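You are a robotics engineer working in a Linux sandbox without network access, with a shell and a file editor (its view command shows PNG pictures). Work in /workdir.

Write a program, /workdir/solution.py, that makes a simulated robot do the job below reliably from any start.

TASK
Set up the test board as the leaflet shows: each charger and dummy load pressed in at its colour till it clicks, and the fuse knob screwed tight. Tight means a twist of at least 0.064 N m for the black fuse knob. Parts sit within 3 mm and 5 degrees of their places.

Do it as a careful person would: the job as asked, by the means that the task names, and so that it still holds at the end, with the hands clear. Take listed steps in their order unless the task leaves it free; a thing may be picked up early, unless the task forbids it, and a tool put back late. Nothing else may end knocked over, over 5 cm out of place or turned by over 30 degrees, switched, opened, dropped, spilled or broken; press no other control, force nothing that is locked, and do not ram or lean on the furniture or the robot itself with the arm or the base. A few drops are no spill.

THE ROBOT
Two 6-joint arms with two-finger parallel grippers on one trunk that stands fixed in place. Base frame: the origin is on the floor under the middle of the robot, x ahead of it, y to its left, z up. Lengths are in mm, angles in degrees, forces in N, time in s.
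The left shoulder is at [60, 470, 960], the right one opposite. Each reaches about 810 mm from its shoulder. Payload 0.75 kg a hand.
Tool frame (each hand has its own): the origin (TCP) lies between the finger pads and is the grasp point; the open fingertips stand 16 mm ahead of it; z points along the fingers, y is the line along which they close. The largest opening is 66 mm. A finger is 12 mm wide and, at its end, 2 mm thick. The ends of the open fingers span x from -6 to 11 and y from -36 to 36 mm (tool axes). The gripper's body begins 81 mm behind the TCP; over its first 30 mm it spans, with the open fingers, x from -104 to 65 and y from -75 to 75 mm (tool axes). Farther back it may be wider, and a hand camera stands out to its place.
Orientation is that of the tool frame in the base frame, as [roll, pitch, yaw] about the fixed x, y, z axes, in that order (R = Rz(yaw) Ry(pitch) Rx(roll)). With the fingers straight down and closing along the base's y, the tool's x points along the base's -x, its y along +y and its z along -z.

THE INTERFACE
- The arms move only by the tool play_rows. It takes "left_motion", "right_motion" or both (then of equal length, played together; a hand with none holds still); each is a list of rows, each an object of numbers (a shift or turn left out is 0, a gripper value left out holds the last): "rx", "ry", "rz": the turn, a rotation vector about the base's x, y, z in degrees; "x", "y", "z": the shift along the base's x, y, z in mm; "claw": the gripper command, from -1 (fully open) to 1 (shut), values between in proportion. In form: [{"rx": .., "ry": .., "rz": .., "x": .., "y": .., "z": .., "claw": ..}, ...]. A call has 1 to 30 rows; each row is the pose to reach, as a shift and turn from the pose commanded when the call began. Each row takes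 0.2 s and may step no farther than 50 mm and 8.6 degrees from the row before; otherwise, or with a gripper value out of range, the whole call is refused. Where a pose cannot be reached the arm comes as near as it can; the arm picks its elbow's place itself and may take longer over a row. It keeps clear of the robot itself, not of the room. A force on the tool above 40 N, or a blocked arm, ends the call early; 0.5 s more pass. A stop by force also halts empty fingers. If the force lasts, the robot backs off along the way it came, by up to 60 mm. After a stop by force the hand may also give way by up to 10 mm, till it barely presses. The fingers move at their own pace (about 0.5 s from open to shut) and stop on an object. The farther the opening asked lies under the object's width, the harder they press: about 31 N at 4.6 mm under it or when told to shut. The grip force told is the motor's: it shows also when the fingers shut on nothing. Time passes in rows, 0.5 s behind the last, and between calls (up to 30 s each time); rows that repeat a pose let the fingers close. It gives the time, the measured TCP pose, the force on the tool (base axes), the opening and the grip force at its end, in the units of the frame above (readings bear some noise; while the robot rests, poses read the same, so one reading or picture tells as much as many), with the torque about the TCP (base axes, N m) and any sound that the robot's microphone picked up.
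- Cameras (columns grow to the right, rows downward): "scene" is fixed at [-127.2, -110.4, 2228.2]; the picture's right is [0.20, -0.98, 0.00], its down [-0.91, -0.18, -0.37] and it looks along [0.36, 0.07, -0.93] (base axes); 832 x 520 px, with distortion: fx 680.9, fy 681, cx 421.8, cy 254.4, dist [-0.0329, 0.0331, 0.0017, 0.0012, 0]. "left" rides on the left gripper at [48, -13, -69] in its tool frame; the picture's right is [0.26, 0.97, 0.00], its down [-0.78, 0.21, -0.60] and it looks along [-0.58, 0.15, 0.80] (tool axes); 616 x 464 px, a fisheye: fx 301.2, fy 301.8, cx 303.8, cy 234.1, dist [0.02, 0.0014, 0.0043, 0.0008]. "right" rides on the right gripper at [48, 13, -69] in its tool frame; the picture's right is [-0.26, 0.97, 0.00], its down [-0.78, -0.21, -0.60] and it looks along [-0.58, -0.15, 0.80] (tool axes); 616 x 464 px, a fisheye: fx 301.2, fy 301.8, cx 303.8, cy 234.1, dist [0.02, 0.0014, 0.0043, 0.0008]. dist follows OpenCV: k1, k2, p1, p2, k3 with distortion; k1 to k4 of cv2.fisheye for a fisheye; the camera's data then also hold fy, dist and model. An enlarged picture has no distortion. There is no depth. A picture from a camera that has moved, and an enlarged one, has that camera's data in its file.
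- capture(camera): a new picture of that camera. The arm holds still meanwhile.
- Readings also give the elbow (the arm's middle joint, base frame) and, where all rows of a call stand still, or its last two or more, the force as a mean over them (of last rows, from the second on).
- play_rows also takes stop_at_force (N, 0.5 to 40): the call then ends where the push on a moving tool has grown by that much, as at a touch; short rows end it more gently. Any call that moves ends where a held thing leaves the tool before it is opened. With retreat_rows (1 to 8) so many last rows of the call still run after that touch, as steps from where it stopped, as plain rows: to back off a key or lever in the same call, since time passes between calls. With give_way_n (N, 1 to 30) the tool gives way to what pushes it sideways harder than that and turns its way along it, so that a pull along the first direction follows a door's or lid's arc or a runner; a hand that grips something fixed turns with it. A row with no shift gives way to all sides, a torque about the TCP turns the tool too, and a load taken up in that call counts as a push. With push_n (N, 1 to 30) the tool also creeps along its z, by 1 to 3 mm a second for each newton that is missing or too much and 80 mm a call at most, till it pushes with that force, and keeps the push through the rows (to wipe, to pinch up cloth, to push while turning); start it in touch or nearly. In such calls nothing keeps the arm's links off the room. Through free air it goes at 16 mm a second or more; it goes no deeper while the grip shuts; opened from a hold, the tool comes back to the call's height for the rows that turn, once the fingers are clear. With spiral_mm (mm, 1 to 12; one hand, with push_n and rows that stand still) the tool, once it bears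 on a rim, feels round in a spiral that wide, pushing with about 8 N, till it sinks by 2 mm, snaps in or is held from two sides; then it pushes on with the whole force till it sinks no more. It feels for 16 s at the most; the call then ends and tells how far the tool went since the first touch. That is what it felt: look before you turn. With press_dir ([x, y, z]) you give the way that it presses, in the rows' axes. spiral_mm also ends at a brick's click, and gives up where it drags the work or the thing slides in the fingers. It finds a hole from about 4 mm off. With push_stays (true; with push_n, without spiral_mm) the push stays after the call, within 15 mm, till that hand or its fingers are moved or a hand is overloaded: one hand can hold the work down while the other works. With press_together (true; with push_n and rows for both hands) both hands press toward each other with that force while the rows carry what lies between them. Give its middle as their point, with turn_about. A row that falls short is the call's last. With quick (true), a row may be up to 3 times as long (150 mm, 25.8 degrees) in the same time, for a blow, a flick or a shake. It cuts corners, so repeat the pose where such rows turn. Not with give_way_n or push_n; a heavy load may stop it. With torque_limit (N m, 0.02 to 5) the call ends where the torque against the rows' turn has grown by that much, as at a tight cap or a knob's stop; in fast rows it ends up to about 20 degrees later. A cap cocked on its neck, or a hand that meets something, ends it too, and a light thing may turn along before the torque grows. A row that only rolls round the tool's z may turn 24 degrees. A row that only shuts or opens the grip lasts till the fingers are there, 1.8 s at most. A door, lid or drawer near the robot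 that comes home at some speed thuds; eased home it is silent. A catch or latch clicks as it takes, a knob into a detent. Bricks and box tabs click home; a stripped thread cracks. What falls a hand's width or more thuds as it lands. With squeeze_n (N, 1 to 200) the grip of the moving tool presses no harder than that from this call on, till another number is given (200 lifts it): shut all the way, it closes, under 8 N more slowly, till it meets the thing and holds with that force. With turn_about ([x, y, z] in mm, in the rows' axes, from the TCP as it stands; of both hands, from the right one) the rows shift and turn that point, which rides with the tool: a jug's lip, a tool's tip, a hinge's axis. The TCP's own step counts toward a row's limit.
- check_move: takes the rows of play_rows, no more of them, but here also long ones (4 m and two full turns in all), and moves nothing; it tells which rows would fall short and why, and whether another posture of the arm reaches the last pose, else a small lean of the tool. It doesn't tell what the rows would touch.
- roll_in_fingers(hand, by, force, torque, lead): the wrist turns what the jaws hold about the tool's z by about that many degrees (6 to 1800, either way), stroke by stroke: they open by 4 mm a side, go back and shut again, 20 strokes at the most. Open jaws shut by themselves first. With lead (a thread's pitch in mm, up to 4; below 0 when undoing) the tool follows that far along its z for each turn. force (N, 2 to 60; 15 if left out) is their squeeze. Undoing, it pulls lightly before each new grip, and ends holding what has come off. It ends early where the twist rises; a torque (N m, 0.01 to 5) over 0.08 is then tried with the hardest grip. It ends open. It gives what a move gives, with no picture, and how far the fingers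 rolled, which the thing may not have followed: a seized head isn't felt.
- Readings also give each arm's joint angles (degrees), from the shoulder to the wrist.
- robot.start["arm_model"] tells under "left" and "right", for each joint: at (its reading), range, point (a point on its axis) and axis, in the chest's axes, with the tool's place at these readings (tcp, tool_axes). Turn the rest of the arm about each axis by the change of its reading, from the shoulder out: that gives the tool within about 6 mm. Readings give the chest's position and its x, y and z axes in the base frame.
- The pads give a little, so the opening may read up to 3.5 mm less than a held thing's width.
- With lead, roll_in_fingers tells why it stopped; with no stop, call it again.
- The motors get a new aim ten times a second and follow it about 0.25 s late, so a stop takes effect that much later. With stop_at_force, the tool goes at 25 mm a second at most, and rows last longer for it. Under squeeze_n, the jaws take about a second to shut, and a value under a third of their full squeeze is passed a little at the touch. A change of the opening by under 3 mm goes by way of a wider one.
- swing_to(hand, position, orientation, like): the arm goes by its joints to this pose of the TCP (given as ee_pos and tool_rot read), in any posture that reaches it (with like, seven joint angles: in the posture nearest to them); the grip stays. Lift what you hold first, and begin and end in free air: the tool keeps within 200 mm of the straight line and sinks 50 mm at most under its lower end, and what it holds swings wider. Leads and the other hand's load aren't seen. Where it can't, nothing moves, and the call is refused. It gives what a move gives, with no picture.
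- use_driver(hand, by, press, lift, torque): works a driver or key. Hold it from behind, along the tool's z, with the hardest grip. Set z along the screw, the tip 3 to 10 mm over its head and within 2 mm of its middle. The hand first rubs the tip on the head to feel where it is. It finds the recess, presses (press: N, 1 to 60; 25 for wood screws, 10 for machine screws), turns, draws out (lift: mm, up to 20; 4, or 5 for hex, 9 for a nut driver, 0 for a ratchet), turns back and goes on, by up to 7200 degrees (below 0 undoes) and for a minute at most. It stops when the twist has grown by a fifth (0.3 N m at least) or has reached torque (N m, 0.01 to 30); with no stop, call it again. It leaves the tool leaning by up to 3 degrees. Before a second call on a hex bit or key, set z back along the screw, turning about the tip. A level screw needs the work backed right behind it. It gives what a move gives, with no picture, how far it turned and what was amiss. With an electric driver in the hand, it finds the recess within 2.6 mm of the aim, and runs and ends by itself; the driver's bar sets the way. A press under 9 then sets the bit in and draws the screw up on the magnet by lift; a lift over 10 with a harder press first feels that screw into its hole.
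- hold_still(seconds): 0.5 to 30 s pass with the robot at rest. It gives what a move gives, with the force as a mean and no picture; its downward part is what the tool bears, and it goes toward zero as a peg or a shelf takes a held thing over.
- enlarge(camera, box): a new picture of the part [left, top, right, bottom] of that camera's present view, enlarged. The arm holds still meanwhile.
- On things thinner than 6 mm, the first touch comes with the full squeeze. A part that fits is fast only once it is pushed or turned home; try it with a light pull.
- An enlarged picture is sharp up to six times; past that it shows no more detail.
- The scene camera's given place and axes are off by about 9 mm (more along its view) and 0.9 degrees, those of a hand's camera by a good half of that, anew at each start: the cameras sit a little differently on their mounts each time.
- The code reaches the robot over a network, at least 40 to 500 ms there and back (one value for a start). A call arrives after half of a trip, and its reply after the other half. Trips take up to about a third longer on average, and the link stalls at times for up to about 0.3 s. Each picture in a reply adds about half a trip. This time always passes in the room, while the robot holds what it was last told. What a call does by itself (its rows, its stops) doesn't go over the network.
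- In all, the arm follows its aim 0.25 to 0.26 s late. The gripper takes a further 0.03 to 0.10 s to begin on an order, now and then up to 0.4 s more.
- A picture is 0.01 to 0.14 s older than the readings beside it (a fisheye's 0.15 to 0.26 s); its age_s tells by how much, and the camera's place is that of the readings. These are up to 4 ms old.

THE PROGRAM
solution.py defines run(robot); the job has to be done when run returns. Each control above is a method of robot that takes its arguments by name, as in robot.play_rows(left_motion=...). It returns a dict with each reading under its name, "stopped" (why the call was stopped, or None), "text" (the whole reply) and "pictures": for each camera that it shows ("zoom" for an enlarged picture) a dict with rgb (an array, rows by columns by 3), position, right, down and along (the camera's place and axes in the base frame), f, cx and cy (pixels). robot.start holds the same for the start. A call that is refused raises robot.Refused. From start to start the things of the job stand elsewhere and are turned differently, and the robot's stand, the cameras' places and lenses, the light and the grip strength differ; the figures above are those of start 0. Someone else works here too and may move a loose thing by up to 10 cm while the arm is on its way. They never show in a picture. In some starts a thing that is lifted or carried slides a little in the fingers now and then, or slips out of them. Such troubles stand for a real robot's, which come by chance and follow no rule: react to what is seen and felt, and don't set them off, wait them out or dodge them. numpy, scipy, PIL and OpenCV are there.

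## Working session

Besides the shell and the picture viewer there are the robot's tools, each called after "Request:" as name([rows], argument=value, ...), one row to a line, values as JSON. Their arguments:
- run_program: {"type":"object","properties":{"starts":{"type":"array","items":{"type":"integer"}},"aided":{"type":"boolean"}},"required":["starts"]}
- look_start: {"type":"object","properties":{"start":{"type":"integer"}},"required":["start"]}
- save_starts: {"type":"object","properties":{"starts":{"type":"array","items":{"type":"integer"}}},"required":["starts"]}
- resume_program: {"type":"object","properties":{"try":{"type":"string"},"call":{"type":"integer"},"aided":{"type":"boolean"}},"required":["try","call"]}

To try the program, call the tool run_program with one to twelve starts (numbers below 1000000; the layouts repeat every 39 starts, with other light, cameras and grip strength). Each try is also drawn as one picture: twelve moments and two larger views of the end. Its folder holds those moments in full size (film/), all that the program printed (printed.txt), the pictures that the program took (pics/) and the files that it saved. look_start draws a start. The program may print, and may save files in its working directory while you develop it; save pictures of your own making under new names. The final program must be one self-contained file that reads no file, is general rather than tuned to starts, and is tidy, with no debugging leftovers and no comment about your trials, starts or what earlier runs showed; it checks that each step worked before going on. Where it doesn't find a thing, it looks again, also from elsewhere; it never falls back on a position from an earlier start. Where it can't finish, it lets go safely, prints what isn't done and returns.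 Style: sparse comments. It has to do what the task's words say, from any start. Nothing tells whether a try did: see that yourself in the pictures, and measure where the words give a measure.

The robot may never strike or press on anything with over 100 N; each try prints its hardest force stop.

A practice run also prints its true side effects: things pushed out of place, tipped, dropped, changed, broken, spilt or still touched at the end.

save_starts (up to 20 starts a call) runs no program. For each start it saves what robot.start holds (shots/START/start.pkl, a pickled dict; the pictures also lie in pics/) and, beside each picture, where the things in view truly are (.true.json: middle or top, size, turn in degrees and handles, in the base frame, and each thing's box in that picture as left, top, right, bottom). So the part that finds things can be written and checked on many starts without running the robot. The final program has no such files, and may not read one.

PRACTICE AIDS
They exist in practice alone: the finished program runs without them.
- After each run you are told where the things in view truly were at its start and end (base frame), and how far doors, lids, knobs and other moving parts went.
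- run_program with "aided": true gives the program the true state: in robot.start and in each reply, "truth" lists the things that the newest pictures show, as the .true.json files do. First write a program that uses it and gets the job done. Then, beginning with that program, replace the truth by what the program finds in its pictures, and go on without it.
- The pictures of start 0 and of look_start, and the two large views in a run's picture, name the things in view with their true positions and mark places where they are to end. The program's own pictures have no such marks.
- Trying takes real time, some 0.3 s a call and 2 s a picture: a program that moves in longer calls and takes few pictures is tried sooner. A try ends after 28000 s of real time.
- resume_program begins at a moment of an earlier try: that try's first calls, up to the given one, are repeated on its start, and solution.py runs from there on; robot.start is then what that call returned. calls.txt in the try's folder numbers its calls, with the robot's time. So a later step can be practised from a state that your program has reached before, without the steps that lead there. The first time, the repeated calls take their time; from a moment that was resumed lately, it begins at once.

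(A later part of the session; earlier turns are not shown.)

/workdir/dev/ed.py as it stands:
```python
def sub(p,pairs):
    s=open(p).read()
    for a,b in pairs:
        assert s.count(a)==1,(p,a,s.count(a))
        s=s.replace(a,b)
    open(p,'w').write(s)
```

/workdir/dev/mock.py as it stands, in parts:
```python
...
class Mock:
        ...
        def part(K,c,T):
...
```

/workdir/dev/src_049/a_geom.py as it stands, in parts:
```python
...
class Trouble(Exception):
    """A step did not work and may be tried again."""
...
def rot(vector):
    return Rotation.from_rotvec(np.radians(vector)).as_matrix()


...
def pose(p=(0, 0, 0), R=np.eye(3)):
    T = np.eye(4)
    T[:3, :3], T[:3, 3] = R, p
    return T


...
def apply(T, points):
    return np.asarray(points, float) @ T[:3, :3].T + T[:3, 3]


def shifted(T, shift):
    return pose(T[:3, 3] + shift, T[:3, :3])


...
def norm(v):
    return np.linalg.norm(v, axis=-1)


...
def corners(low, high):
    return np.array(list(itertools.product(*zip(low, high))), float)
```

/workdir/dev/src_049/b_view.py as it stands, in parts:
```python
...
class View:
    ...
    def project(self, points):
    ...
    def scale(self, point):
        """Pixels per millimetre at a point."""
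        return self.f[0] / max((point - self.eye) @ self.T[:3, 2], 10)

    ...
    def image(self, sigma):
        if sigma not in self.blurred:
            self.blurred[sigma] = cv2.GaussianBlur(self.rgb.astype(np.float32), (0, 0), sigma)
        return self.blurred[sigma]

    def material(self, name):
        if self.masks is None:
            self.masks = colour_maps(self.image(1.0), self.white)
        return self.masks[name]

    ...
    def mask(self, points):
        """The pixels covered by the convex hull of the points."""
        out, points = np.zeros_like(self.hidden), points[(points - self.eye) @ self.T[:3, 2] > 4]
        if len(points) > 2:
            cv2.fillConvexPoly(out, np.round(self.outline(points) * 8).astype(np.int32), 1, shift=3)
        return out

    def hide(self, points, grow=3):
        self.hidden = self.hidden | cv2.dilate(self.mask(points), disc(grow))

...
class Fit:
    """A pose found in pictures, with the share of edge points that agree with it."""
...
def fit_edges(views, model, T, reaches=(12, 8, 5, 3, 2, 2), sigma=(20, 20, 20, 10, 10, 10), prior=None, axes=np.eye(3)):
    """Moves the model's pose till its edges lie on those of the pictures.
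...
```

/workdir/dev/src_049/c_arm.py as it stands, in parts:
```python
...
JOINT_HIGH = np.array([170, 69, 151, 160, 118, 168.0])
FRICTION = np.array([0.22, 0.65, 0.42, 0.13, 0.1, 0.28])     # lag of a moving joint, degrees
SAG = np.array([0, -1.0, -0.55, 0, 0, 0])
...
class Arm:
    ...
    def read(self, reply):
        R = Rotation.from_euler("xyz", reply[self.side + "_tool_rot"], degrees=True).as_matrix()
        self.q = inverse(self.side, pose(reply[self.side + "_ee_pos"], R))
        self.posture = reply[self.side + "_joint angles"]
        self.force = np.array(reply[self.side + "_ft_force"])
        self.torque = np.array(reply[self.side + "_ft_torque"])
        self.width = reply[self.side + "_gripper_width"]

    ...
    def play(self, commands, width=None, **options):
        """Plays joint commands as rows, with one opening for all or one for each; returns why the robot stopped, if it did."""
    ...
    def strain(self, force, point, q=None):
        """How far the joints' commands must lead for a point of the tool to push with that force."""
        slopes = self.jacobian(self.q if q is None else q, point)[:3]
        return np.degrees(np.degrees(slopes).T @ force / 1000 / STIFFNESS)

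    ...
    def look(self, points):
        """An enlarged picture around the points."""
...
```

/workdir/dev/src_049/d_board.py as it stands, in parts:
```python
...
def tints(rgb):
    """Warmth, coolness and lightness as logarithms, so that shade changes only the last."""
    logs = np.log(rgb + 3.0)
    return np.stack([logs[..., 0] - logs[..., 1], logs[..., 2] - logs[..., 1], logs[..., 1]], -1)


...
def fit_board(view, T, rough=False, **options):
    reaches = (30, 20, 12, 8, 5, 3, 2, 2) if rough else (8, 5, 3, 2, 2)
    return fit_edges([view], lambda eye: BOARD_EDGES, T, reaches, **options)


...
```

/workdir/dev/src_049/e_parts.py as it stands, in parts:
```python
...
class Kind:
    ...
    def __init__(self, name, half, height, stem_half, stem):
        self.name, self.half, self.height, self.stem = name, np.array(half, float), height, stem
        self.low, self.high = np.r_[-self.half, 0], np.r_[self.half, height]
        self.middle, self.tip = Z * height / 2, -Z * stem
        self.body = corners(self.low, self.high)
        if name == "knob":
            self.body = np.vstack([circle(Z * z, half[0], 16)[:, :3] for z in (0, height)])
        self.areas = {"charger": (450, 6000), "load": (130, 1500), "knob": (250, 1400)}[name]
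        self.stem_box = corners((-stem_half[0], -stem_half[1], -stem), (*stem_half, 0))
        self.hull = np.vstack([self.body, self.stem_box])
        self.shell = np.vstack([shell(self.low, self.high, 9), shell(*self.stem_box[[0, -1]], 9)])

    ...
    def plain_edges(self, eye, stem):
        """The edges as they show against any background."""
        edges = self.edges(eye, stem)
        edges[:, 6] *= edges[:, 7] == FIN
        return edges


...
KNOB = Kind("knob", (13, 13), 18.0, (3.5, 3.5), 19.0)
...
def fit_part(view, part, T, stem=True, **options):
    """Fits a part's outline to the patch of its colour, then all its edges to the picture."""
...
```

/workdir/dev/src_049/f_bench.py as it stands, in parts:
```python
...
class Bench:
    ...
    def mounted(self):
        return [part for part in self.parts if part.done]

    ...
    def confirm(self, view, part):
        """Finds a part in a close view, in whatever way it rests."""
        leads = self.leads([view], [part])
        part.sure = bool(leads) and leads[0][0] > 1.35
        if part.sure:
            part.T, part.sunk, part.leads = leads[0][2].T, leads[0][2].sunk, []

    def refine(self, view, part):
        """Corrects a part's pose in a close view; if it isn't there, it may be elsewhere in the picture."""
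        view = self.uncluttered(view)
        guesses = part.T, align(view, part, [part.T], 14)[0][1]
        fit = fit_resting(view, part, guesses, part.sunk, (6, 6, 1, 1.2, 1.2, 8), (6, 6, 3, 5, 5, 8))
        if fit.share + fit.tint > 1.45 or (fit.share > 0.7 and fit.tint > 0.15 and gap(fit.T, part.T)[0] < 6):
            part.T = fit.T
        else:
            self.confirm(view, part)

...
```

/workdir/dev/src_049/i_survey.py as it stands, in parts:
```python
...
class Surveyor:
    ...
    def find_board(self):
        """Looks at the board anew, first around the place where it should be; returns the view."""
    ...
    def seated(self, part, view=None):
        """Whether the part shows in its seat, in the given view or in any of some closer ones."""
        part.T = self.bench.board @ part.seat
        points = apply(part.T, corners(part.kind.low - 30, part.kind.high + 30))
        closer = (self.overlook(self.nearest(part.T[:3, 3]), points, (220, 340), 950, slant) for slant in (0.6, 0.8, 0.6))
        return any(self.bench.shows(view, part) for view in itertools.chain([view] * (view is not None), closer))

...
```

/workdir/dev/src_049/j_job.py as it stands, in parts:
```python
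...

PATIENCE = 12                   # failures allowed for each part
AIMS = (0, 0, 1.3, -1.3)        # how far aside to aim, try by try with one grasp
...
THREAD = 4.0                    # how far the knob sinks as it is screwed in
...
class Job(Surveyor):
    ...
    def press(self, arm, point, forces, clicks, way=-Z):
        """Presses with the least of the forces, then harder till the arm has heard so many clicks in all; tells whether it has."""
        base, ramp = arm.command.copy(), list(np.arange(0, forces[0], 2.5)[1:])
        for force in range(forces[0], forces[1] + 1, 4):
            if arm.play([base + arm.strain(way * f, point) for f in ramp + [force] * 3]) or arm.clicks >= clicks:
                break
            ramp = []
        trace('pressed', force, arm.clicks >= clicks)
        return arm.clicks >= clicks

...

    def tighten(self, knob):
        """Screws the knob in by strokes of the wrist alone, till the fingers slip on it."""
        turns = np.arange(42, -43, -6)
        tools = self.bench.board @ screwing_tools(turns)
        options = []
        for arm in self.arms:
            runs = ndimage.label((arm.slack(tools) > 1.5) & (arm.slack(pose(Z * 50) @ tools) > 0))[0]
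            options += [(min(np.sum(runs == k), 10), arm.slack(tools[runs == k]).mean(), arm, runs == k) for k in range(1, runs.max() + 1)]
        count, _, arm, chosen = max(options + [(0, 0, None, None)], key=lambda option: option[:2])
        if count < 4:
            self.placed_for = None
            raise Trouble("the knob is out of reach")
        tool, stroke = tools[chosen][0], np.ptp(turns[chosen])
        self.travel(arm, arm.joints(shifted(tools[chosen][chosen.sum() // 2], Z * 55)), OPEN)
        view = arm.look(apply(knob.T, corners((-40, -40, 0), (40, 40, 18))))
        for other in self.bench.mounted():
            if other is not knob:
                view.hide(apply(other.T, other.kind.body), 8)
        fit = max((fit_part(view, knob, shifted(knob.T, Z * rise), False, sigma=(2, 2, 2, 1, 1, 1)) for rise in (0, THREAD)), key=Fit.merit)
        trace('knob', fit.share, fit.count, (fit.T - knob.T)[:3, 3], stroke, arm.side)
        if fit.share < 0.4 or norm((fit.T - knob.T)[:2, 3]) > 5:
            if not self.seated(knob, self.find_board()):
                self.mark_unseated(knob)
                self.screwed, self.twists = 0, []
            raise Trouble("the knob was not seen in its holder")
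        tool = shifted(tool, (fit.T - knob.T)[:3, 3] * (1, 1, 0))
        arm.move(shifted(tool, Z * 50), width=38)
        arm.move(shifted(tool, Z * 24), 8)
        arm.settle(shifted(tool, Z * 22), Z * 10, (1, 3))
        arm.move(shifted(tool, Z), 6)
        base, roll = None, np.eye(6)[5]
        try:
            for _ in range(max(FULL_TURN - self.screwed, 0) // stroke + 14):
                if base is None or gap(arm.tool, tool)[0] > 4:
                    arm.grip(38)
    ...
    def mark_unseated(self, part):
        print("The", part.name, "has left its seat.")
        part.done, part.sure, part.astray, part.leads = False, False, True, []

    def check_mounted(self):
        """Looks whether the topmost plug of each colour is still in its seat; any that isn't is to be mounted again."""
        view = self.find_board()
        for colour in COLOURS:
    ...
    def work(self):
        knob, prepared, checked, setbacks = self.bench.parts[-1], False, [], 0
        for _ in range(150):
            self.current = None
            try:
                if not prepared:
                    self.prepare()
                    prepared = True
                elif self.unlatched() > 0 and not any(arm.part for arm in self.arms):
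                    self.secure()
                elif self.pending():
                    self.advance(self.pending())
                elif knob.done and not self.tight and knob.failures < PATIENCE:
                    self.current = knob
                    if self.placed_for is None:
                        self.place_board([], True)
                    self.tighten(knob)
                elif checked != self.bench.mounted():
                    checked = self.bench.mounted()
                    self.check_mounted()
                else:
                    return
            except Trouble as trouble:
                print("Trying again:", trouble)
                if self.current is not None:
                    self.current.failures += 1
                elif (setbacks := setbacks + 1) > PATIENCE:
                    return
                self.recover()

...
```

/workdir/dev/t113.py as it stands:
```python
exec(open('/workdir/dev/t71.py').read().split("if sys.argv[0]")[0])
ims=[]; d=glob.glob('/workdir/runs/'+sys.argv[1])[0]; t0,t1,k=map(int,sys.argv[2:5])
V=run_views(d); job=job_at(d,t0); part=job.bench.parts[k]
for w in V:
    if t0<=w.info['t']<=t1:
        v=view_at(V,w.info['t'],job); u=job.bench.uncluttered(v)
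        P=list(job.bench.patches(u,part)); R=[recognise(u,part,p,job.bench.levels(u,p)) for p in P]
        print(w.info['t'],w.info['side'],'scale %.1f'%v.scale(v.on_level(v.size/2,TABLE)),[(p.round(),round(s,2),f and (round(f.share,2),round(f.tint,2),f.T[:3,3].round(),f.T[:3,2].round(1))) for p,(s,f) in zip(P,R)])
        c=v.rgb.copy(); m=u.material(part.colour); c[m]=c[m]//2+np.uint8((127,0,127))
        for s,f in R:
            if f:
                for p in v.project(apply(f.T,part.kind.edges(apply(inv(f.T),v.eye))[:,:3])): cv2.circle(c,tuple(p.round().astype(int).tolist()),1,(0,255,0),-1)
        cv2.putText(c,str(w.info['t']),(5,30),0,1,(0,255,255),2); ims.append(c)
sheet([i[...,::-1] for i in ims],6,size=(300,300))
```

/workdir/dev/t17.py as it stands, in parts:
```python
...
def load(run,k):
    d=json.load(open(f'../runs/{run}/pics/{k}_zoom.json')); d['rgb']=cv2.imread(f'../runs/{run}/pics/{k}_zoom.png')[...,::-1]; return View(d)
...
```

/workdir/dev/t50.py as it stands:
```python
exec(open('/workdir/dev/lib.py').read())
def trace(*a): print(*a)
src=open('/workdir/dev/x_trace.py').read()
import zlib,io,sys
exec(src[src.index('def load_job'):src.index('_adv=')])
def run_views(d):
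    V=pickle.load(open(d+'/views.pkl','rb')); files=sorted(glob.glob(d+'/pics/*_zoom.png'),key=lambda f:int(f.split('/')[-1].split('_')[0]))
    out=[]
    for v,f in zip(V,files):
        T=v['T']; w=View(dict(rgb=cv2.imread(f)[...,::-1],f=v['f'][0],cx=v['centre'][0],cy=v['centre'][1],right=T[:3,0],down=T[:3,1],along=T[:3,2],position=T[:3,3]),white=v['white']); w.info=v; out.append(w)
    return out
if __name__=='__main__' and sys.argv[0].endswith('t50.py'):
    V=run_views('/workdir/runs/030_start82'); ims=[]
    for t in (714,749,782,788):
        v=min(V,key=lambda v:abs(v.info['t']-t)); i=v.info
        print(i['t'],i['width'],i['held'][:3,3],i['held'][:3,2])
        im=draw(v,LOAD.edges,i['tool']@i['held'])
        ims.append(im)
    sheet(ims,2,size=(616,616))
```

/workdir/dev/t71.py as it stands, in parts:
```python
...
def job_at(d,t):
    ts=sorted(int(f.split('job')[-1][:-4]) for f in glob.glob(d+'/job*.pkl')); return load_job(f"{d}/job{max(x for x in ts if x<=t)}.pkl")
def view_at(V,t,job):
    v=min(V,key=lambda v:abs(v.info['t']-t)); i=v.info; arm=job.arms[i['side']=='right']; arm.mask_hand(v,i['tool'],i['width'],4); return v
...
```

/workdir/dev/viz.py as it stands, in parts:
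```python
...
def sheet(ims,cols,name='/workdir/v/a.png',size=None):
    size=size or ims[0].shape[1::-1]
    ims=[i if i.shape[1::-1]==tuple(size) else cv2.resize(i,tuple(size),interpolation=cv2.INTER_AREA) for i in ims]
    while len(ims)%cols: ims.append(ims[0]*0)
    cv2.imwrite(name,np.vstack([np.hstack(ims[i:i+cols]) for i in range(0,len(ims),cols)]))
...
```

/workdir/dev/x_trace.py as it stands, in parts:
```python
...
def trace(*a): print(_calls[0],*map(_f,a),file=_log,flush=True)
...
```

```bash
cd /workdir; cat dev/src/g_plan.py dev/src/h_tow.py; grep -n -B12 -A8 "STOP" runs/049_start277/trace.txt | cut -c1-220
```

```text
# ---------------------------------------------------------------- grasps

GAPS = (14.0, 8.0)              # how much wider than the part the fingers open
LEANS = (0, 12, 24, 34, 41, 48, 55, 70, 90, 110, 125, 135, 143)     # of the hand against the part's axis
SPOTS = {CHARGER: [(28, 3), (34, 5), (21, 4), (38, 6), (13, 4), (7, 5)],        # where the pads touch: how high, and how far aside
         LOAD: [(23, 1), (26, 4), (29, 2)], KNOB: [(10, 0), (12.5, 3), (6, 2)]}
STEEPEST = 56                   # the most that the hand leans at the board


def rate(arm, tools, spans, relief):
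    """How good it is to bring the hand down to tool poses around things of these spans, and how far to open it."""
    tilt = np.degrees(np.arccos(np.clip(-tools[..., 2, 2], -1, 1)))
    able = (tilt < 64) & (np.abs(tools[..., 2, 1]) < 0.22)
    slack, opening, merit = np.zeros(able.shape), np.zeros(able.shape), np.full(able.shape, -np.inf)
    slack[able] = np.minimum(arm.slack(tools[able]), arm.slack(pose(Z * 45) @ tools[able]) + 2)
    for span, (rank, extra) in itertools.product(np.unique(spans), enumerate(GAPS)):
        index = np.nonzero((slack > 1) & (spans == span) & (merit < 2 - rank) & (span + extra < OPEN + 3))
        room = relief.room(tools[index], hand_points(span + extra))
        value = np.where(room > 0, np.interp(room, (2, 4, 6, 10), (0, 1.6, 2.3, 2.8)) - 0.9 * rank, -np.inf)
        opening[index] = np.where(value > merit[index], min(span + extra, OPEN), opening[index])
        merit[index] = np.maximum(value, merit[index])
    return merit + np.interp(slack, (1, 6, 16), (0, 1.5, 2.5)) - (tilt / 42) ** 2, opening


class Grasps:
    """The ways to hold a kind of part. Those that don't fit the board serve to move the part to a better place."""

    def __init__(self, kind, random=None):
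        """With a random generator, the grasps that don't fit the board are varied a little."""
        self.kind, self.random, found = kind, random, []
        for axis, lean, flip in itertools.product([X, Y][:1 if kind is KNOB else 2], LEANS, (1, -1)):
            for rank, (height, aside) in enumerate(SPOTS[kind]):
                point = Z * height + np.cross(axis, Z) * aside * (lean > 20)
                nearest = lean > 30 and rank in ((0, 1) if lean < 120 else (0, len(SPOTS[kind]) - 1))
                for skew in (0, -12, 12, -22, 22, -32, 32) if nearest else (0,):
                    fits = lean < STEEPEST and height > kind.height * 0.45 and not skew
                    found.append(self.entry(axis * flip, rot(axis * lean) @ -Z, point, skew, fits, lean, 0.35 * rank + abs(skew) / 9))
        if kind is CHARGER:
            for lean, flip, aside, skew in itertools.product((0, -20, 20, -35, 35, -42, 42, -48, 48), (1, -1), (0, -8, 8), (0, -15, 15)):
                point = np.array([aside, 9 + abs(lean) / 18, kind.height / 2])
                found.append(self.entry(Z * flip, rot(Z * lean) @ -Y, point, skew, False, 90, 2 + abs(aside) / 12 + abs(skew) / 9))
        self.held, self.taking, self.width, self.span, self.fits, self.lean, self.quality = map(np.array, zip(*found))
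        self.holding = np.linalg.inv(self.held)
        self.turns = np.array([pose(R=spin(2, yaw)) for yaw in range(0, 360, 15 if kind is KNOB else 180)])

    def entry(self, y, z, point, skew, fits, lean, flaw):
        """A skewed hand turns the lying part as the fingers close."""
        if self.random is not None and not fits:
            z, skew = rot(y * self.random.uniform(-6, 6)) @ z, skew + self.random.uniform(-6, 6)
            point = point + np.cross(y, self.random.uniform(-2, 2, 3))
        R = np.array([np.cross(y, z), y, z]).T
        tool = pose(point - R @ PAD, R)
        taking = turned(tool, skew * (Y if y[2] else np.cross(y, Z)), point)
        width, span = (2 * np.abs(apply(inv(T), self.kind.body)[:, 1]).max() for T in (tool, taking))
        hides_stem = fits and tool[2, 0] > 0.05
        return inv(tool), taking, round(width), round(span), fits, lean, 0.6 - 3 * hides_stem - flaw

    def merits(self, arm, T, relief, wanted, taking=False, near=None):
        """For each wanted grasp of a part at T: the merit, tool pose and opening of the best way to apply it."""
        chosen = np.nonzero(wanted)[0]
        tools = T @ self.turns @ (self.taking if taking else self.holding)[chosen, None]
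        merit, opening = rate(arm, tools, (self.span if taking else self.width)[chosen, None], relief)
        if near is not None:
            merit -= 1.5 * norm(norm(tools[..., :3, :3] - near[:3, :3]))
        out = np.full(len(wanted), -np.inf), np.zeros((len(wanted), 4, 4)), np.zeros(len(wanted))
        for whole, values in zip(out, (merit, tools, opening)):
            whole[chosen] = values[np.arange(len(chosen)), merit.argmax(1)]
        return out


@dataclass
class Plan:
    """How to take a part; onward rates each grasp for what follows, which may be a stopover on the bench."""
    merit: float
    arm: Arm = None
    grasp: int = 0
    tool: np.ndarray = None
    opening: float = 0.0
    onward: np.ndarray = None
    stopover: np.ndarray = None


def levelled(part):
    """The pose of a part that rests flat, freed of its small errors in tilt and height, and the latter error."""
    T, k = part.T, np.abs(part.T[2, :3]).argmax()
    if abs(T[2, k]) > 0.997:
        T = turned(T, turn_onto(T[:3, k] * np.sign(T[2, k]), Z), apply(T, part.kind.middle))
    low = apply(T, part.kind.hull)[:, 2].min() - TABLE
    error = Z * low * (abs(low) < 4 and not part.sunk)
    return shifted(T, -error), error


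class Planner:
    """Chooses grasps for one part among the things as they stand."""

    def __init__(self, bench, arms, part, near=None):
        self.bench, self.arms, self.part, self.grasps = bench, arms, part, bench.grasps[part.kind]
        self.relief = Relief(bench.heights([part]), above=1.5)
        T, self.error = levelled(part)
        self.picks = {arm: self.grasps.merits(arm, T, self.relief, self.grasps.lean >= 0, True, near) for arm in arms}

    def seats(self, arm):
        return self.grasps.merits(arm, self.bench.board @ self.part.seat, self.relief, self.grasps.fits)[0]

    def best(self, arm, onward, stopover=None):
        merit, tools, openings = self.picks[arm]
        total = merit + onward + self.grasps.quality - self.bench.misses.get((self.part, arm), 0)
        k = total.argmax()
        return Plan(total[k], arm, k, shifted(tools[k], self.error), openings[k], onward, stopover)

    def direct(self):
        return max((self.best(arm, self.seats(arm)) for arm in self.arms), key=lambda plan: plan.merit)

    def stopovers(self, random, count, clearance, upright=False):
        """Poses in which the part would rest well clear of everything else."""
        kind = self.part.kind
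        free = ndimage.distance_transform_edt(self.relief.layers[..., 0] < TABLE + 4) * CELL
        free[(GRID[..., 0] < 280) | (GRID[..., 0] > 640) | (np.abs(GRID[..., 1]) > 480)] = 0
        spots = GRID[free >= min(clearance, free.max() - 8)]
        for spot in spots[random.integers(len(spots), size=count)]:
            axis = Z if upright else Y if kind is not KNOB and random.random() < 0.3 else X
            R = spin(2, random.uniform(0, 360)) @ rot(90 * axis)
            yield pose(spot - R @ kind.middle + Z * (R[2] @ kind.middle - (kind.hull @ R[2]).min()), R)

    def indirect(self, random):
        """The best way to lay the part down so that it can then be taken to the board."""
        grasps, best = self.grasps, Plan(-np.inf)
        takers = [arm for arm in self.arms if self.picks[arm][0].max() > -np.inf]
        seats = {arm: self.seats(arm) for arm in self.arms}
        for clearance in (60, 60, 52, 46, 40) if takers else ():
            for T in self.stopovers(random, 80 if self.part.kind is KNOB else 160, clearance):
                later = max((grasps.merits(arm, T, self.relief, seats[arm] > -np.inf)[0] + seats[arm] + grasps.quality).max()
                            for arm in self.arms)
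                for arm in takers if later > -np.inf else []:
                    laying = grasps.merits(arm, T, self.relief, self.picks[arm][0] > -np.inf)[0]
                    best = max(best, self.best(arm, laying + 1.5 * later, T), key=lambda plan: plan.merit)
            if best.merit > -np.inf:
                break
        return best

    def target(self, arm, poses):
        """The best of the poses for the part as the arm now holds it, with the opening to let go of it; or None."""
        poses = (np.array(poses)[:, None] @ self.grasps.turns).reshape(-1, 4, 4)
        tools = poses @ inv(arm.held)
        merit, opening = rate(arm, tools, np.array(arm.span), self.relief)
        k = np.argmax(merit - 0.5 * norm(norm(tools[:, :3, :3] - arm.tool[:3, :3])))
        return (poses[k], opening[k]) if merit[k] > -np.inf else None


def screwing_tools(turns):
    """Upright tool poses over the knob, in the board's frame; at no turn the hand's taller side faces the loads."""
    return np.array([pose(FUSE + Z * 21, spin(2, turn) @ rot(X * 180)) for turn in turns])

# ---------------------------------------------------------------- moving the board

BOARD_RIM = rectangle((0, 0, 0), BOARD_HALF, 0, 16)[:, :3]
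HANDLES = {"red": 5, "green": 4, "white": 2}        # the chargers that can tow the board, and how well
FEET = 172.0                    # from the board's middle to the feet at either end
MOST_TWIST = 8.0                # N m that towing may ask of an arm's waist


def towed(boards, handle, points):
    """The board's poses when a point of it is drawn a short way; the feet at the other end trail behind."""
    feet = -X * FEET * np.sign(handle[0])
    yaw = heading(points - (boards @ np.r_[feet, 1])[..., :3]) - heading(handle - feet)
    return board_pose(np.concatenate([(points - spin(2, yaw) @ handle)[..., :2], yaw[..., None]], -1))


def towing_force(boards, handle, way):
    """Roughly what it takes to draw that point along the directions way."""
    axis = boards[..., :3, 0]
    along = (way * axis).sum(-1, keepdims=True)
    return 4200 / (FEET + abs(handle[0])) * (way - along * axis) + 11 * (along + np.tanh(3 * along)) * axis


@dataclass
class Tow:
    """A way to move the board to the pose goal; hold is the tool's pose in the board's frame, and route the way of the charger."""
    cost: float
    part: Part
    arm: Arm
    hold: np.ndarray
    route: np.ndarray
    goal: np.ndarray


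class Placing:
    """Judges places of the board by how well the arms could do the remaining work there."""

    def __init__(self, bench, arms, parts):
        self.bench, self.arms, self.parts = bench, arms, parts
        self.needs = [self.ways(part) for part in parts]
        self.handles = [part for part in bench.mounted() if part.kind is CHARGER and part.colour in HANDLES]
        self.screwing = screwing_tools((-40, -20, 0, 20, 40))
        heights = bench.heights(["board"] + bench.mounted())
        self.relief, self.free = Relief(heights, (10,), 8), ndimage.distance_transform_edt(heights < TABLE + 3) * CELL

    def holds(self, part, usable, neighbours):
        """The tool poses, in the board's frame, that hold a seated part and keep clear of its neighbours."""
        grasps, board = self.bench.grasps[part.kind], self.bench.board
        heights = np.zeros(GRID.shape[:2], np.float32)
        for other in sorted(neighbours, key=lambda other: other.seat[2, 3]):
            body = apply(board @ other.seat, other.kind.body)
            heights[footprint(body)] = body[:, 2].max()
        k = np.unique(np.c_[grasps.width, grasps.lean, grasps.held[:, 1, :2].round()][usable], axis=0, return_index=True)[1]
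        tools = part.seat @ grasps.turns[::3 if part.kind is KNOB else 1, None] @ grasps.holding[usable][k]
        clear = np.zeros(tools.shape[:2], bool)
        for j, width in enumerate(grasps.width[usable][k]):
            clear[:, j] = Relief(heights, (2,)).room(board @ tools[:, j], hand_points(width + GAPS[1])) > 0
        return tools[clear]

    def ways(self, part):
        """How the part could be brought to its seat, as (arm, tool poses, added cost)."""
        grasps, found = self.bench.grasps[part.kind], []
        cleared = copy.copy(self.bench)
        cleared.parts = [other for other in self.bench.parts if other.done or not other.sunk]
        picks = Planner(cleared, self.arms, part).picks
        neighbours = [other for other in self.bench.parts[:5 if part.kind is CHARGER else 10] if other is not part]
        laid = (grasps.lean > 35) & (grasps.lean < 50) & (grasps.width == 2 * part.kind.half[0])
        for arm in self.arms:
            for usable, cost in ((picks[arm][0] > 0.5, 0), (laid, 4 if part.kind is CHARGER else 9)):
                found.append((arm, self.holds(part, usable & grasps.fits, neighbours), cost))
        return sorted((way for way in found if len(way[1])), key=lambda way: way[2])

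    def costs(self, boards):
        def cost(slack):
            return 0.25 * np.clip(11 - slack, 0, None) + (slack < 4) * (20 + 0.5 * (4 - slack))
        total = np.min([cost(np.sort(arm.slack(boards[:, None] @ self.screwing))[:, 2]) for arm in self.arms], 0) * 2
        for part, ways in zip(self.parts, self.needs):
            best = np.full(len(boards), 500.0)
            for arm, tools, extra in ways:
                open_ = best > extra
                best[open_] = np.minimum(best[open_], extra + cost(arm.slack(boards[open_, None] @ tools).max(1)))
            beside = (np.linalg.inv(boards) @ np.r_[apply(part.T, part.kind.middle), 1])[:, :2]
            total += best + np.interp(norm(np.clip(np.abs(beside) - BOARD_HALF, 0, None)), (40, 150), (1 if part.sunk else 3 + 8 * part.failures, 0))
        return total

    def routes(self, start, handle, random, count=500, steps=30, step=15.0):
        """Ways with one bend for a point of the board: directions, board poses, and how far the board has room."""
        first, bend, corner = random.uniform((-180, -110, 0), (180, 110, 16), (count, 3)).T[..., None]
        ways = spin(2, first + bend * (np.arange(steps) > corner))[..., 0]
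        boards = [np.tile(start, (count, 1, 1))]
        for k in range(1, steps):
            boards.append(towed(boards[-1], handle, (boards[-1] @ np.r_[handle, 1])[:, :3] + step * ways[:, k]))
        boards = np.stack(boards, 1)
        room = self.free[cells(BOARD_RIM @ np.swapaxes(boards[..., :3, :3], -1, -2) + boards[..., None, :3, 3])]
        return ways, boards, np.minimum.accumulate(np.all(room >= np.minimum(room[0, 0] - 2, 18), -1), 1)

    def best_tow(self, start, part, random, judge, cost):
        """The way to tow the board by a mounted charger that the judge finds cheapest, if it is below the given cost."""
        handle, grasps = SOCKETS[part.colour], self.bench.grasps[CHARGER]
        holds = self.holds(part, grasps.fits & (grasps.width == 2 * CHARGER.half[0]), [p for p in self.bench.mounted() if p is not part])
        ways, boards, roomy = self.routes(start, handle, random)
        points = (boards @ np.r_[handle, 1])[..., :3]
        slack = np.zeros((len(self.arms),) + roomy.shape + (len(holds),))
        for own, arm in zip(slack, self.arms):
            twist = np.abs(np.cross(points - shoulder(arm.side), towing_force(boards, handle, ways))[..., 2]) / 1000
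            able = np.minimum.accumulate(roomy & (twist < MOST_TWIST), 1)
            own[able] = np.minimum(arm.slack(boards[able][:, None] @ holds), arm.slack(pose(Z * 50) @ start @ holds) + 4)
        slack = np.minimum.accumulate(slack, 2)
        route, end = np.nonzero(slack.max((0, 3), initial=0)[:, 2:].T > 4)[::-1]
        if not len(route):
            return None
        places = np.c_[points[route, end + 2, :2] / 20, heading(boards[route, end + 2, :3, 0]) / 4].round()
        distinct = np.unique(places, axis=0, return_index=True)[1]
        route, end = route[distinct], end[distinct] + 2
        costs = judge(boards[route, end]) + 5 + 0.15 * end
        for k in [k for k in np.argsort(costs)[:40] if costs[k] < cost]:
            own = slack[:, route[k], end[k]]
            merit = np.where(own > 4, np.minimum(own, 12) - 10 * holds[:, 2, 2], 0)
            for side, hold in zip(*np.unravel_index(np.argsort(-merit, None)[:min(4, np.sum(own > 4))], own.shape)):
                if self.relief.room(boards[route[k], :end[k] + 1] @ holds[hold], hand_points(44)).min() > 0:
                    return Tow(costs[k], part, self.arms[side], holds[hold], points[route[k], :end[k] + 1], boards[route[k], end[k]])
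        return None

    def improve(self, start, random, cost):
        best = None
        for part in self.handles if cost > 7 else ():
            best = self.best_tow(start, part, random, self.costs, best.cost if best else cost) or best
        return best

    def search(self, random, stuck):
        """The best tow, or as a last resort one that opens the way for a good second one; None if the board lies well enough."""
        board, last_resort = self.bench.board, stuck or len(self.handles) == len(HANDLES)
        cost = self.costs(board[None])[0]
        trace('cost now', cost)
        best = self.improve(board, random, cost)
        for part in np.resize(self.handles, 21) if best is None and last_resort and cost > 22 else ():
            first = self.best_tow(board, part, random, lambda boards: random.uniform(0, 200, len(boards)), np.inf)
            second = first and self.improve(first.goal, random, cost - 12)
            if second:
                best, cost = first, second.cost + 12
                trace('two-step', cost)
        return best
71-350 gripped yellow charger left 0.87 23.00 (24 24) [ 5.97 54.75 61.42 -46.78 79.31 115.93]
72-350 plan 48 5.90 False
73-358 held yellow charger 0.92 153 [ 0.7 -0.14 0.24] [0.3 0.12 0.42]
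74-358 seat 0.99 238 [-3.64 -0.63 -4.16] [ 0.43 0.81 -0.57]
75-365 hover 1.11 [-0.47 -1.31 5.38] [-50.76 65.9 31.39 -43.73 65.4 76.05]
76-366 in [-0.82 -2.08 -1.21]
77-368 down 8 [-1.09 -2.28 -9.34]
78-369 down 19.00 [ -2.74 -2.86 -10.31]
79-371 SOUND ['heard: snap']
80-371 SHORT ['left hand out of reach, approached as far as the arm can: row 7 (row 7: joint 2 at its end (1 is at the shoulder); short by 9.0 mm and 1.0 degrees)']
81-371 pressed 21 True
82-371 home True [ -1.93 -2.74 -15.42]
83:373 STOP stopped in row 1 (left hand): the force on the tool passed its limit at 40 N (the readings are from after the stop); the commanded pose is now the measured one
84-373 SHORT []
85-375 --- advance wall 856 cpu 30
86-382 refined white charger True (1.07 0.34)
87-391 gripped white charger left 0.66 42.60 (44 44) [-3.15 49.22 66.4 2.85 66.34 94.72]
88-391 plan 90 18.22 True
89-401 held white charger 0.79 128 [-1.01 -0.45 0.44] [0.12 0.01 0.17]
90-409 --- advance wall 923 cpu 31
91-426 refined white charger True (0.89 0.22)
--
223-832 stroke 252 23.20 0.13 0.49 [-0.44 4.61 0.47]
224-843 stroke 294 24.00 0.11 0.12 [-1.16 3.31 4.11]
225-855 stroke 336 24.40 0.09 -0.12 [-1.34 2.71 2.48]
226-860 stroke 378 23.50 0.17 0.47 [-1.03 4.01 2.55]
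227-866 stroke 420 25.00 0.17 0.52 [-2.61 -1.36 -0.55]
228-870 stroke 462 23.20 0.12 0.05 [-0.83 4.14 4.03]
229-881 TROUBLE the fingers did not get down around the knob
230-887 knob 0.57 55 [0.02 1.81 7.44] 42 right
231-902 stroke 504 22.90 0.16 0.35 [-0.31 3.52 2.45]
232-913 TROUBLE the knob did not get tight
233-918 knob 0.59 57 [-1.61 0.92 7.29] 42 right
234-930 stroke 546 23.60 0.19 0.38 [1.03 4.02 3.55]
235:938 STOP stopped in row 8 (right hand): the held thing left the tool; the commanded pose is now the measured one
236-938 SHORT []
237-941 TROUBLE the knob did not get tight
238-948 knob 0.58 56 [-1.18 1.84 6.16] 42 right
239-964 TROUBLE the knob did not get tight
240-970 knob 0.60 58 [-2.59 -0.51 3.64] 42 right
241-980 stroke 588 24.90 0.23 0.56 [-0.23 1.35 2.16]
242-984 stroke 630 24.90 0.31 0.67 [-0.25 0.96 0.26]
243-988 stroke 672 24.90 0.24 0.48 [-0.23 0.95 3.26]
```

```bash
cd /workdir/dev; python3 - <<'EOF'
import pickle,glob
f=sorted(glob.glob('/workdir/shots/*/start.pkl'))[0]
s=pickle.load(open(f,'rb'))
m=s['arm_model']['left']
print([ (j['range']) for j in m['joints']] if 'joints' in m else m)
EOF
grep -n "TROUBLE" /workdir/runs/049_*/trace.txt | cut -c15-150 | sort | uniq -c | head -70
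```

```text
{'at': [5.58, -14.95, 0.0, 107.63, 0.06, 88.44, 5.52], 'range': [[-175.0, 175.0], [-104.0, 70.0], [0.0, 0.0], [2.0, 178.0], [-175.0, 175.0], [-105.0, 126.0], [-175.0, 175.0]], 'point': [[60.0, 470.0, -48.0], [60.0, 470.0, 0.0], [60.0, 470.0, 0.0], [40.2, 471.9, 305.2], [239.1, 452.5, 295.9], [338.5, 442.8, 291.2], [336.4, 442.9, 186.5]], 'axis': [[0.0, 0.0, -1.0], [0.0972, 0.9953, 0.0], [0.0, 0.0, 0.0], [0.0972, 0.9953, 0.0], [-0.9942, 0.0971, 0.0466], [0.0972, 0.9953, -0.001], [0.0194, -0.0009, 0.9998]], 'slides': [False, False, False, False, False, False, False], 'tcp': [334.7, 443.0, 91.5], 'tool_axes': [[-0.9998, 0.0002, 0.0186], [0.0003, 1.0, 0.0009], [-0.0186, 0.0009, -0.9998]]}
      1 049_start277/trace.txt:118:542 TROUBLE the blue charger did not find its hole
      1 049_start277/trace.txt:205:742 TROUBLE the black knob did not go home
      1 049_start277/trace.txt:229:881 TROUBLE the fingers did not get down around the knob
      1 049_start277/trace.txt:232:913 TROUBLE the knob did not get tight
      1 049_start277/trace.txt:237:941 TROUBLE the knob did not get tight
      1 049_start277/trace.txt:239:964 TROUBLE the knob did not get tight
      1 049_start277/trace.txt:37:230 TROUBLE the green charger did not find its hole
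      1 049_start281/trace.txt:110:575 TROUBLE the blue charger did not find its hole
      1 049_start281/trace.txt:179:791 TROUBLE the green load is no longer where it was
      1 049_start281/trace.txt:212:915 TROUBLE the black knob did not go home
      1 049_start291/trace.txt:10:138 TROUBLE the red charger did not find its hole
      1 049_start291/trace.txt:174:625 TROUBLE the black knob is no longer where it was
      1 049_start291/trace.txt:179:688 TROUBLE the black knob was not found
      1 049_start291/trace.txt:181:748 TROUBLE there is no way to mount the black knob
      1 049_start291/trace.txt:184:748 TROUBLE there is no way to mount the black knob
      1 049_start291/trace.txt:187:748 TROUBLE there is no way to mount the black knob
      1 049_start291/trace.txt:191:757 TROUBLE the black knob is no longer where it was
      1 049_start291/trace.txt:193:767 TROUBLE there is no way to mount the black knob
      1 049_start291/trace.txt:214:854 TROUBLE the black knob did not go home
      1 049_start299/trace.txt:113:615 TROUBLE the blue charger did not find its hole
      1 049_start299/trace.txt:200:858 TROUBLE the black knob did not go home
      1 049_start299/trace.txt:212:882 TROUBLE the black knob did not go home
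      1 049_start299/trace.txt:224:907 TROUBLE the black knob did not go home
      1 049_start299/trace.txt:61:315 TROUBLE the yellow charger is no longer where it was
      1 049_start302/trace.txt:10:135 TROUBLE the red charger did not find its hole
      1 049_start307/trace.txt:104:464 TROUBLE the green load did not go home
      1 049_start307/trace.txt:33:223 TROUBLE the yellow charger did not find its hole
      1 049_start307/trace.txt:73:341 TROUBLE the red charger is no longer where it was
      1 049_start311/trace.txt:100:448 TROUBLE the white charger did not find its hole
      1 049_start311/trace.txt:10:138 TROUBLE the green charger did not find its hole
      1 049_start311/trace.txt:86:419 TROUBLE the white charger did not find its hole
      1 049_start311/trace.txt:93:434 TROUBLE the white charger did not find its hole
```

```bash
cd /workdir/dev; PYTHONPATH=. python3 - <<'EOF'
from ed import sub
sub('src/j_job.py',[
("PATIENCE = 12                   #","PATIENCE = 20                   #"),
("for _ in range(150):","for _ in range(220):"),
("""        base, ramp = arm.command.copy(), list(np.arange(0, forces[0], 2.5)[1:])
        for force in range(forces[0], forces[1] + 1, 4):
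            if arm.play([base + arm.strain(way * f, point) for f in ramp + [force] * 3]) or arm.clicks >= clicks:
""","""        base, strain, ramp = arm.command.copy(), arm.strain(way, point), list(np.arange(0, forces[0], 2.5)[1:])
        most = max(SHOULDER_END - base[1], 0) / max(strain[1], 1e-3)
        for force in range(forces[0], forces[1] + 1, 4):
            if arm.play([base + strain * min(f, most) for f in ramp + [force] * 3]) or arm.clicks >= clicks:
"""),
("""    def tighten(self, knob):
""","""    def find_knob(self, arm, knob):
        \"\"\"How far the mounted knob is from where it should be, judged by the board around it.\"\"\"
        bench, view = self.bench, arm.look(apply(knob.T, corners((-40, -40, 0), (40, 40, 18))))
        for other in bench.mounted():
            if other is not knob:
                view.hide(apply(other.T, other.kind.body), 8)
        around = copy.copy(view)
        around.hide(apply(knob.T, KNOB.body * (1, 1, 1.25)), 2)
        board = max((fit_board(around, shifted(bench.board, (x, y, 0)), prior=bench.board, sigma=(4, 4, 3, 0.6, 0.6, 0.6))
                     for x, y in itertools.product((-4, 0, 4), repeat=2)), key=Fit.merit)
        fit = max((fit_edges([view], lambda eye: KNOB.plain_edges(eye, False), shifted(board.T @ knob.seat, Z * rise), (5, 3, 2, 2),
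                             (0.7, 0.7, 1.5, 1, 1, 1)) for rise in (0, THREAD / 2, THREAD)), key=Fit.merit)
        trace('knob', fit.share, board.share, board.count, (board.T @ knob.seat - knob.T)[:3, 3], (fit.T - board.T @ knob.seat)[:3, 3], arm.side)
        if board.share < 0.6 or fit.share < 0.45:
            if not self.seated(knob, self.find_board()):
                self.mark_unseated(knob)
            raise Trouble("the knob was not seen in its holder")
        return (board.T @ knob.seat - knob.T)[:3, 3]

    def tighten(self, knob):
"""),
("""        view = arm.look(apply(knob.T, corners((-40, -40, 0), (40, 40, 18))))
        for other in self.bench.mounted():
            if other is not knob:
                view.hide(apply(other.T, other.kind.body), 8)
        fit = max((fit_part(view, knob, shifted(knob.T, Z * rise), False, sigma=(2, 2, 2, 1, 1, 1)) for rise in (0, THREAD)), key=Fit.merit)
        trace('knob', fit.share, fit.count, (fit.T - knob.T)[:3, 3], stroke, arm.side)
        if fit.share < 0.4 or norm((fit.T - knob.T)[:2, 3]) > 5:
            if not self.seated(knob, self.find_board()):
                self.mark_unseated(knob)
                self.screwed, self.twists = 0, []
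            raise Trouble("the knob was not seen in its holder")
        tool = shifted(tool, (fit.T - knob.T)[:3, 3] * (1, 1, 0))
""","""        tool = shifted(tool, self.find_knob(arm, knob) * (1, 1, 0.5))
"""),
("""        part.done, part.sure, part.astray, part.leads = False, False, True, []

""","""        part.done, part.sure, part.astray, part.leads = False, False, True, []
        if part.kind is KNOB:
            self.screwed, self.twists, self.tight = 0, [], False

"""),
])
sub('src/c_arm.py',[("FRICTION = np.array","SHOULDER_END = 69.8\nFRICTION = np.array")])
sub('src/f_bench.py',[("leads[0][0] > 1.35\n","leads[0][0] > 1.35 - 0.05 * min(part.failures, 4)\n"),
("(fit.share > 0.7 and fit.tint > 0.15","(fit.share > 0.7 - 0.02 * min(part.failures, 4) and fit.tint > 0.15")])
sub('src/e_parts.py',[('"knob": (250, 1400)','"knob": (180, 1400)')])
EOF
./build.sh x_trace.py; sed -n 168,196p ../runs/049_start291/trace.txt | cut -c1-160; python3 t113.py 049_start291 610 770 10 | cut -c1-330
```

```text
2235 ../solution.py
618 SOUND ['heard: snap']
618 pressed 17 True
618 home True [ 0.6 -0.03 -6.69]
622 --- advance wall 1373 cpu 39
622 cost now 0.84
625 refined black knob False (0.00 0.00)
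625 TROUBLE the black knob is no longer where it was
630 --- advance wall 1389 cpu 39
680 shows black knob 0.08 8 [-0.13 0.34 3.98]
684 shows black knob 0.24 24 [-1.11 1.3 1.82]
688 shows black knob 0.09 9 [0.22 0.37 0.02]
688 TROUBLE the black knob was not found
688 --- advance wall 1539 cpu 44
748 TROUBLE there is no way to mount the black knob
748 --- advance wall 1691 cpu 51
748 cost now 9.84
748 TROUBLE there is no way to mount the black knob
748 --- advance wall 1692 cpu 52
748 cost now 9.84
748 TROUBLE there is no way to mount the black knob
748 --- advance wall 1693 cpu 52
748 cost now 9.84
757 refined black knob False (0.00 0.00)
757 TROUBLE the black knob is no longer where it was
762 --- advance wall 1718 cpu 53
767 TROUBLE there is no way to mount the black knob
767 --- advance wall 1735 cpu 55
767 cost now 9.84
780 refined black knob True (1.41 2.52)
610 right scale 2.6 []
625 right scale 3.7 []
632 right scale 1.6 [(array([287., 370.]), 0.9, (0.5, 0.4, array([ 636., -311.,  763.]), array([-0.2, -1. ,  0. ])))]
634 right scale 3.7 [(array([279., 379.]), 1.32, (0.87, 0.49, array([ 641., -323.,  768.]), array([ 0.,  0., -1.])))]
637 right scale 0.8 [(array([229., 240.]), 0, None)]
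645 left scale 0.9 []
647 left scale 0.9 []
654 right scale 0.9 [(array([352., 575.]), 0, None)]
656 right scale 0.8 []
658 right scale 0.8 []
661 right scale 0.9 []
668 left scale 1.3 []
671 left scale 0.8 [(array([337.,   7.]), 0.84, (0.57, 0.27, array([193., 248., 763.]), array([-0.1, -1. ,  0. ])))]
678 right scale 0.8 []
680 right scale 3.9 []
684 right scale 3.5 []
688 right scale 3.2 []
696 left scale 0.8 [(array([391.,   8.]), 0, None)]
703 right scale 3.2 []
711 left scale 1.0 []
719 right scale 0.8 [(array([315., 485.]), 0.91, (0.67, 0.24, array([ 642., -313.,  763.]), array([-0.6, -0.8,  0. ])))]
722 right scale 1.2 []
726 right scale 3.3 []
730 right scale 3.1 [(array([ 25., 595.]), 0.91, (0.55, 0.46, array([212., -96., 763.]), array([-0.8,  0. ,  0.7])))]
733 right scale 3.7 []
736 right scale 0.8 [(array([517.,  37.]), 0, None)]
738 right scale 3.5 []
741 right scale 3.2 []
744 right scale 1.2 [(array([334., 582.]), 0.77, (0.44, 0.33, array([ 649., -317.,  763.]), array([-1. , -0.3, -0. ])))]
748 right scale 4.0 [(array([329., 349.]), 1.48, (0.88, 0.64, array([ 639., -322.,  768.]), array([-0., -0., -1.])))]
757 right scale 4.6 [(array([299., 267.]), 1.17, (0.67, 0.55, array([ 640., -323.,  767.]), array([ 0., -0., -1.])))]
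764 right scale 1.4 [(array([243., 315.]), 0.88, (0.54, 0.34, array([ 628., -329.,  763.]), array([1. , 0.2, 0. ])))]
767 right scale 3.6 [(array([275., 358.]), 1.37, (0.85, 0.56, array([ 640., -322.,  768.]), array([-0.,  0., -1.])))]
```

```bash
cd /workdir/dev; cat > t115.py <<'EOF'
exec(open('/workdir/dev/t71.py').read().split("if sys.argv[0]")[0])
d='/workdir/runs/049_start291'; V=run_views(d); job=job_at(d,762); part=job.bench.parts[10]; ims=[]
T=pose((640,-322,768),rot(X*180))
for t in (632,634,637,654,719,748,757,767):
    v=view_at(V,t,job); c=v.project(apply(T,KNOB.middle)).astype(int); r=int(35*v.scale(T[:3,3]))
    m=v.mask(apply(T,KNOB.body*(.85,.85,1)))>0; tt=(tints(v.image(1.0))-v.white)[m]
    print(t,'black share %.2f'%v.material('black')[m].mean(),'q10',np.quantile(tt,.1,0).round(2),'q50',np.median(tt,0).round(2),'q90',np.quantile(tt,.9,0).round(2))
    a=v.rgb.copy(); b=a.copy(); b[v.material('black')]=(255,0,255)
    P=lambda im:np.pad(im,((r,r),(r,r),(0,0)))[c[1]:c[1]+2*r,c[0]:c[0]+2*r]
    ims+= [P(a),P(b)]
sheet([i[...,::-1] for i in ims],6,size=(260,260))
EOF
python3 t115.py
```

```text
632 black share 0.39 q10 [ 0.07 -0.99 -3.04] q50 [ 0.31 -0.35 -1.59] q90 [ 0.53 -0.01 -0.42]
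634 black share 0.35 q10 [ 0.03 -1.05 -3.06] q50 [ 0.3  -0.4  -1.55] q90 [ 0.49 -0.01 -0.49]
637 black share 0.29 q10 [ 0.1  -0.88 -2.55] q50 [ 0.34 -0.48 -1.47] q90 [ 0.49 -0.07 -0.39]
654 black share 0.39 q10 [ 0.13 -1.08 -2.28] q50 [ 0.34 -0.52 -1.72] q90 [ 0.51 -0.1  -0.84]
719 black share 0.36 q10 [ 0.13 -0.97 -2.08] q50 [ 0.34 -0.53 -1.63] q90 [ 0.47 -0.06 -0.66]
748 black share 0.45 q10 [ 0.03 -1.05 -3.07] q50 [ 0.29 -0.33 -1.69] q90 [ 0.47  0.01 -0.62]
757 black share 0.53 q10 [ 0.12 -1.18 -2.28] q50 [ 0.28 -0.29 -1.71] q90 [ 0.54 -0.07 -0.61]
767 black share 0.42 q10 [ 0.03 -1.07 -3.12] q50 [ 0.29 -0.37 -1.7 ] q90 [ 0.48  0.01 -0.58]
```

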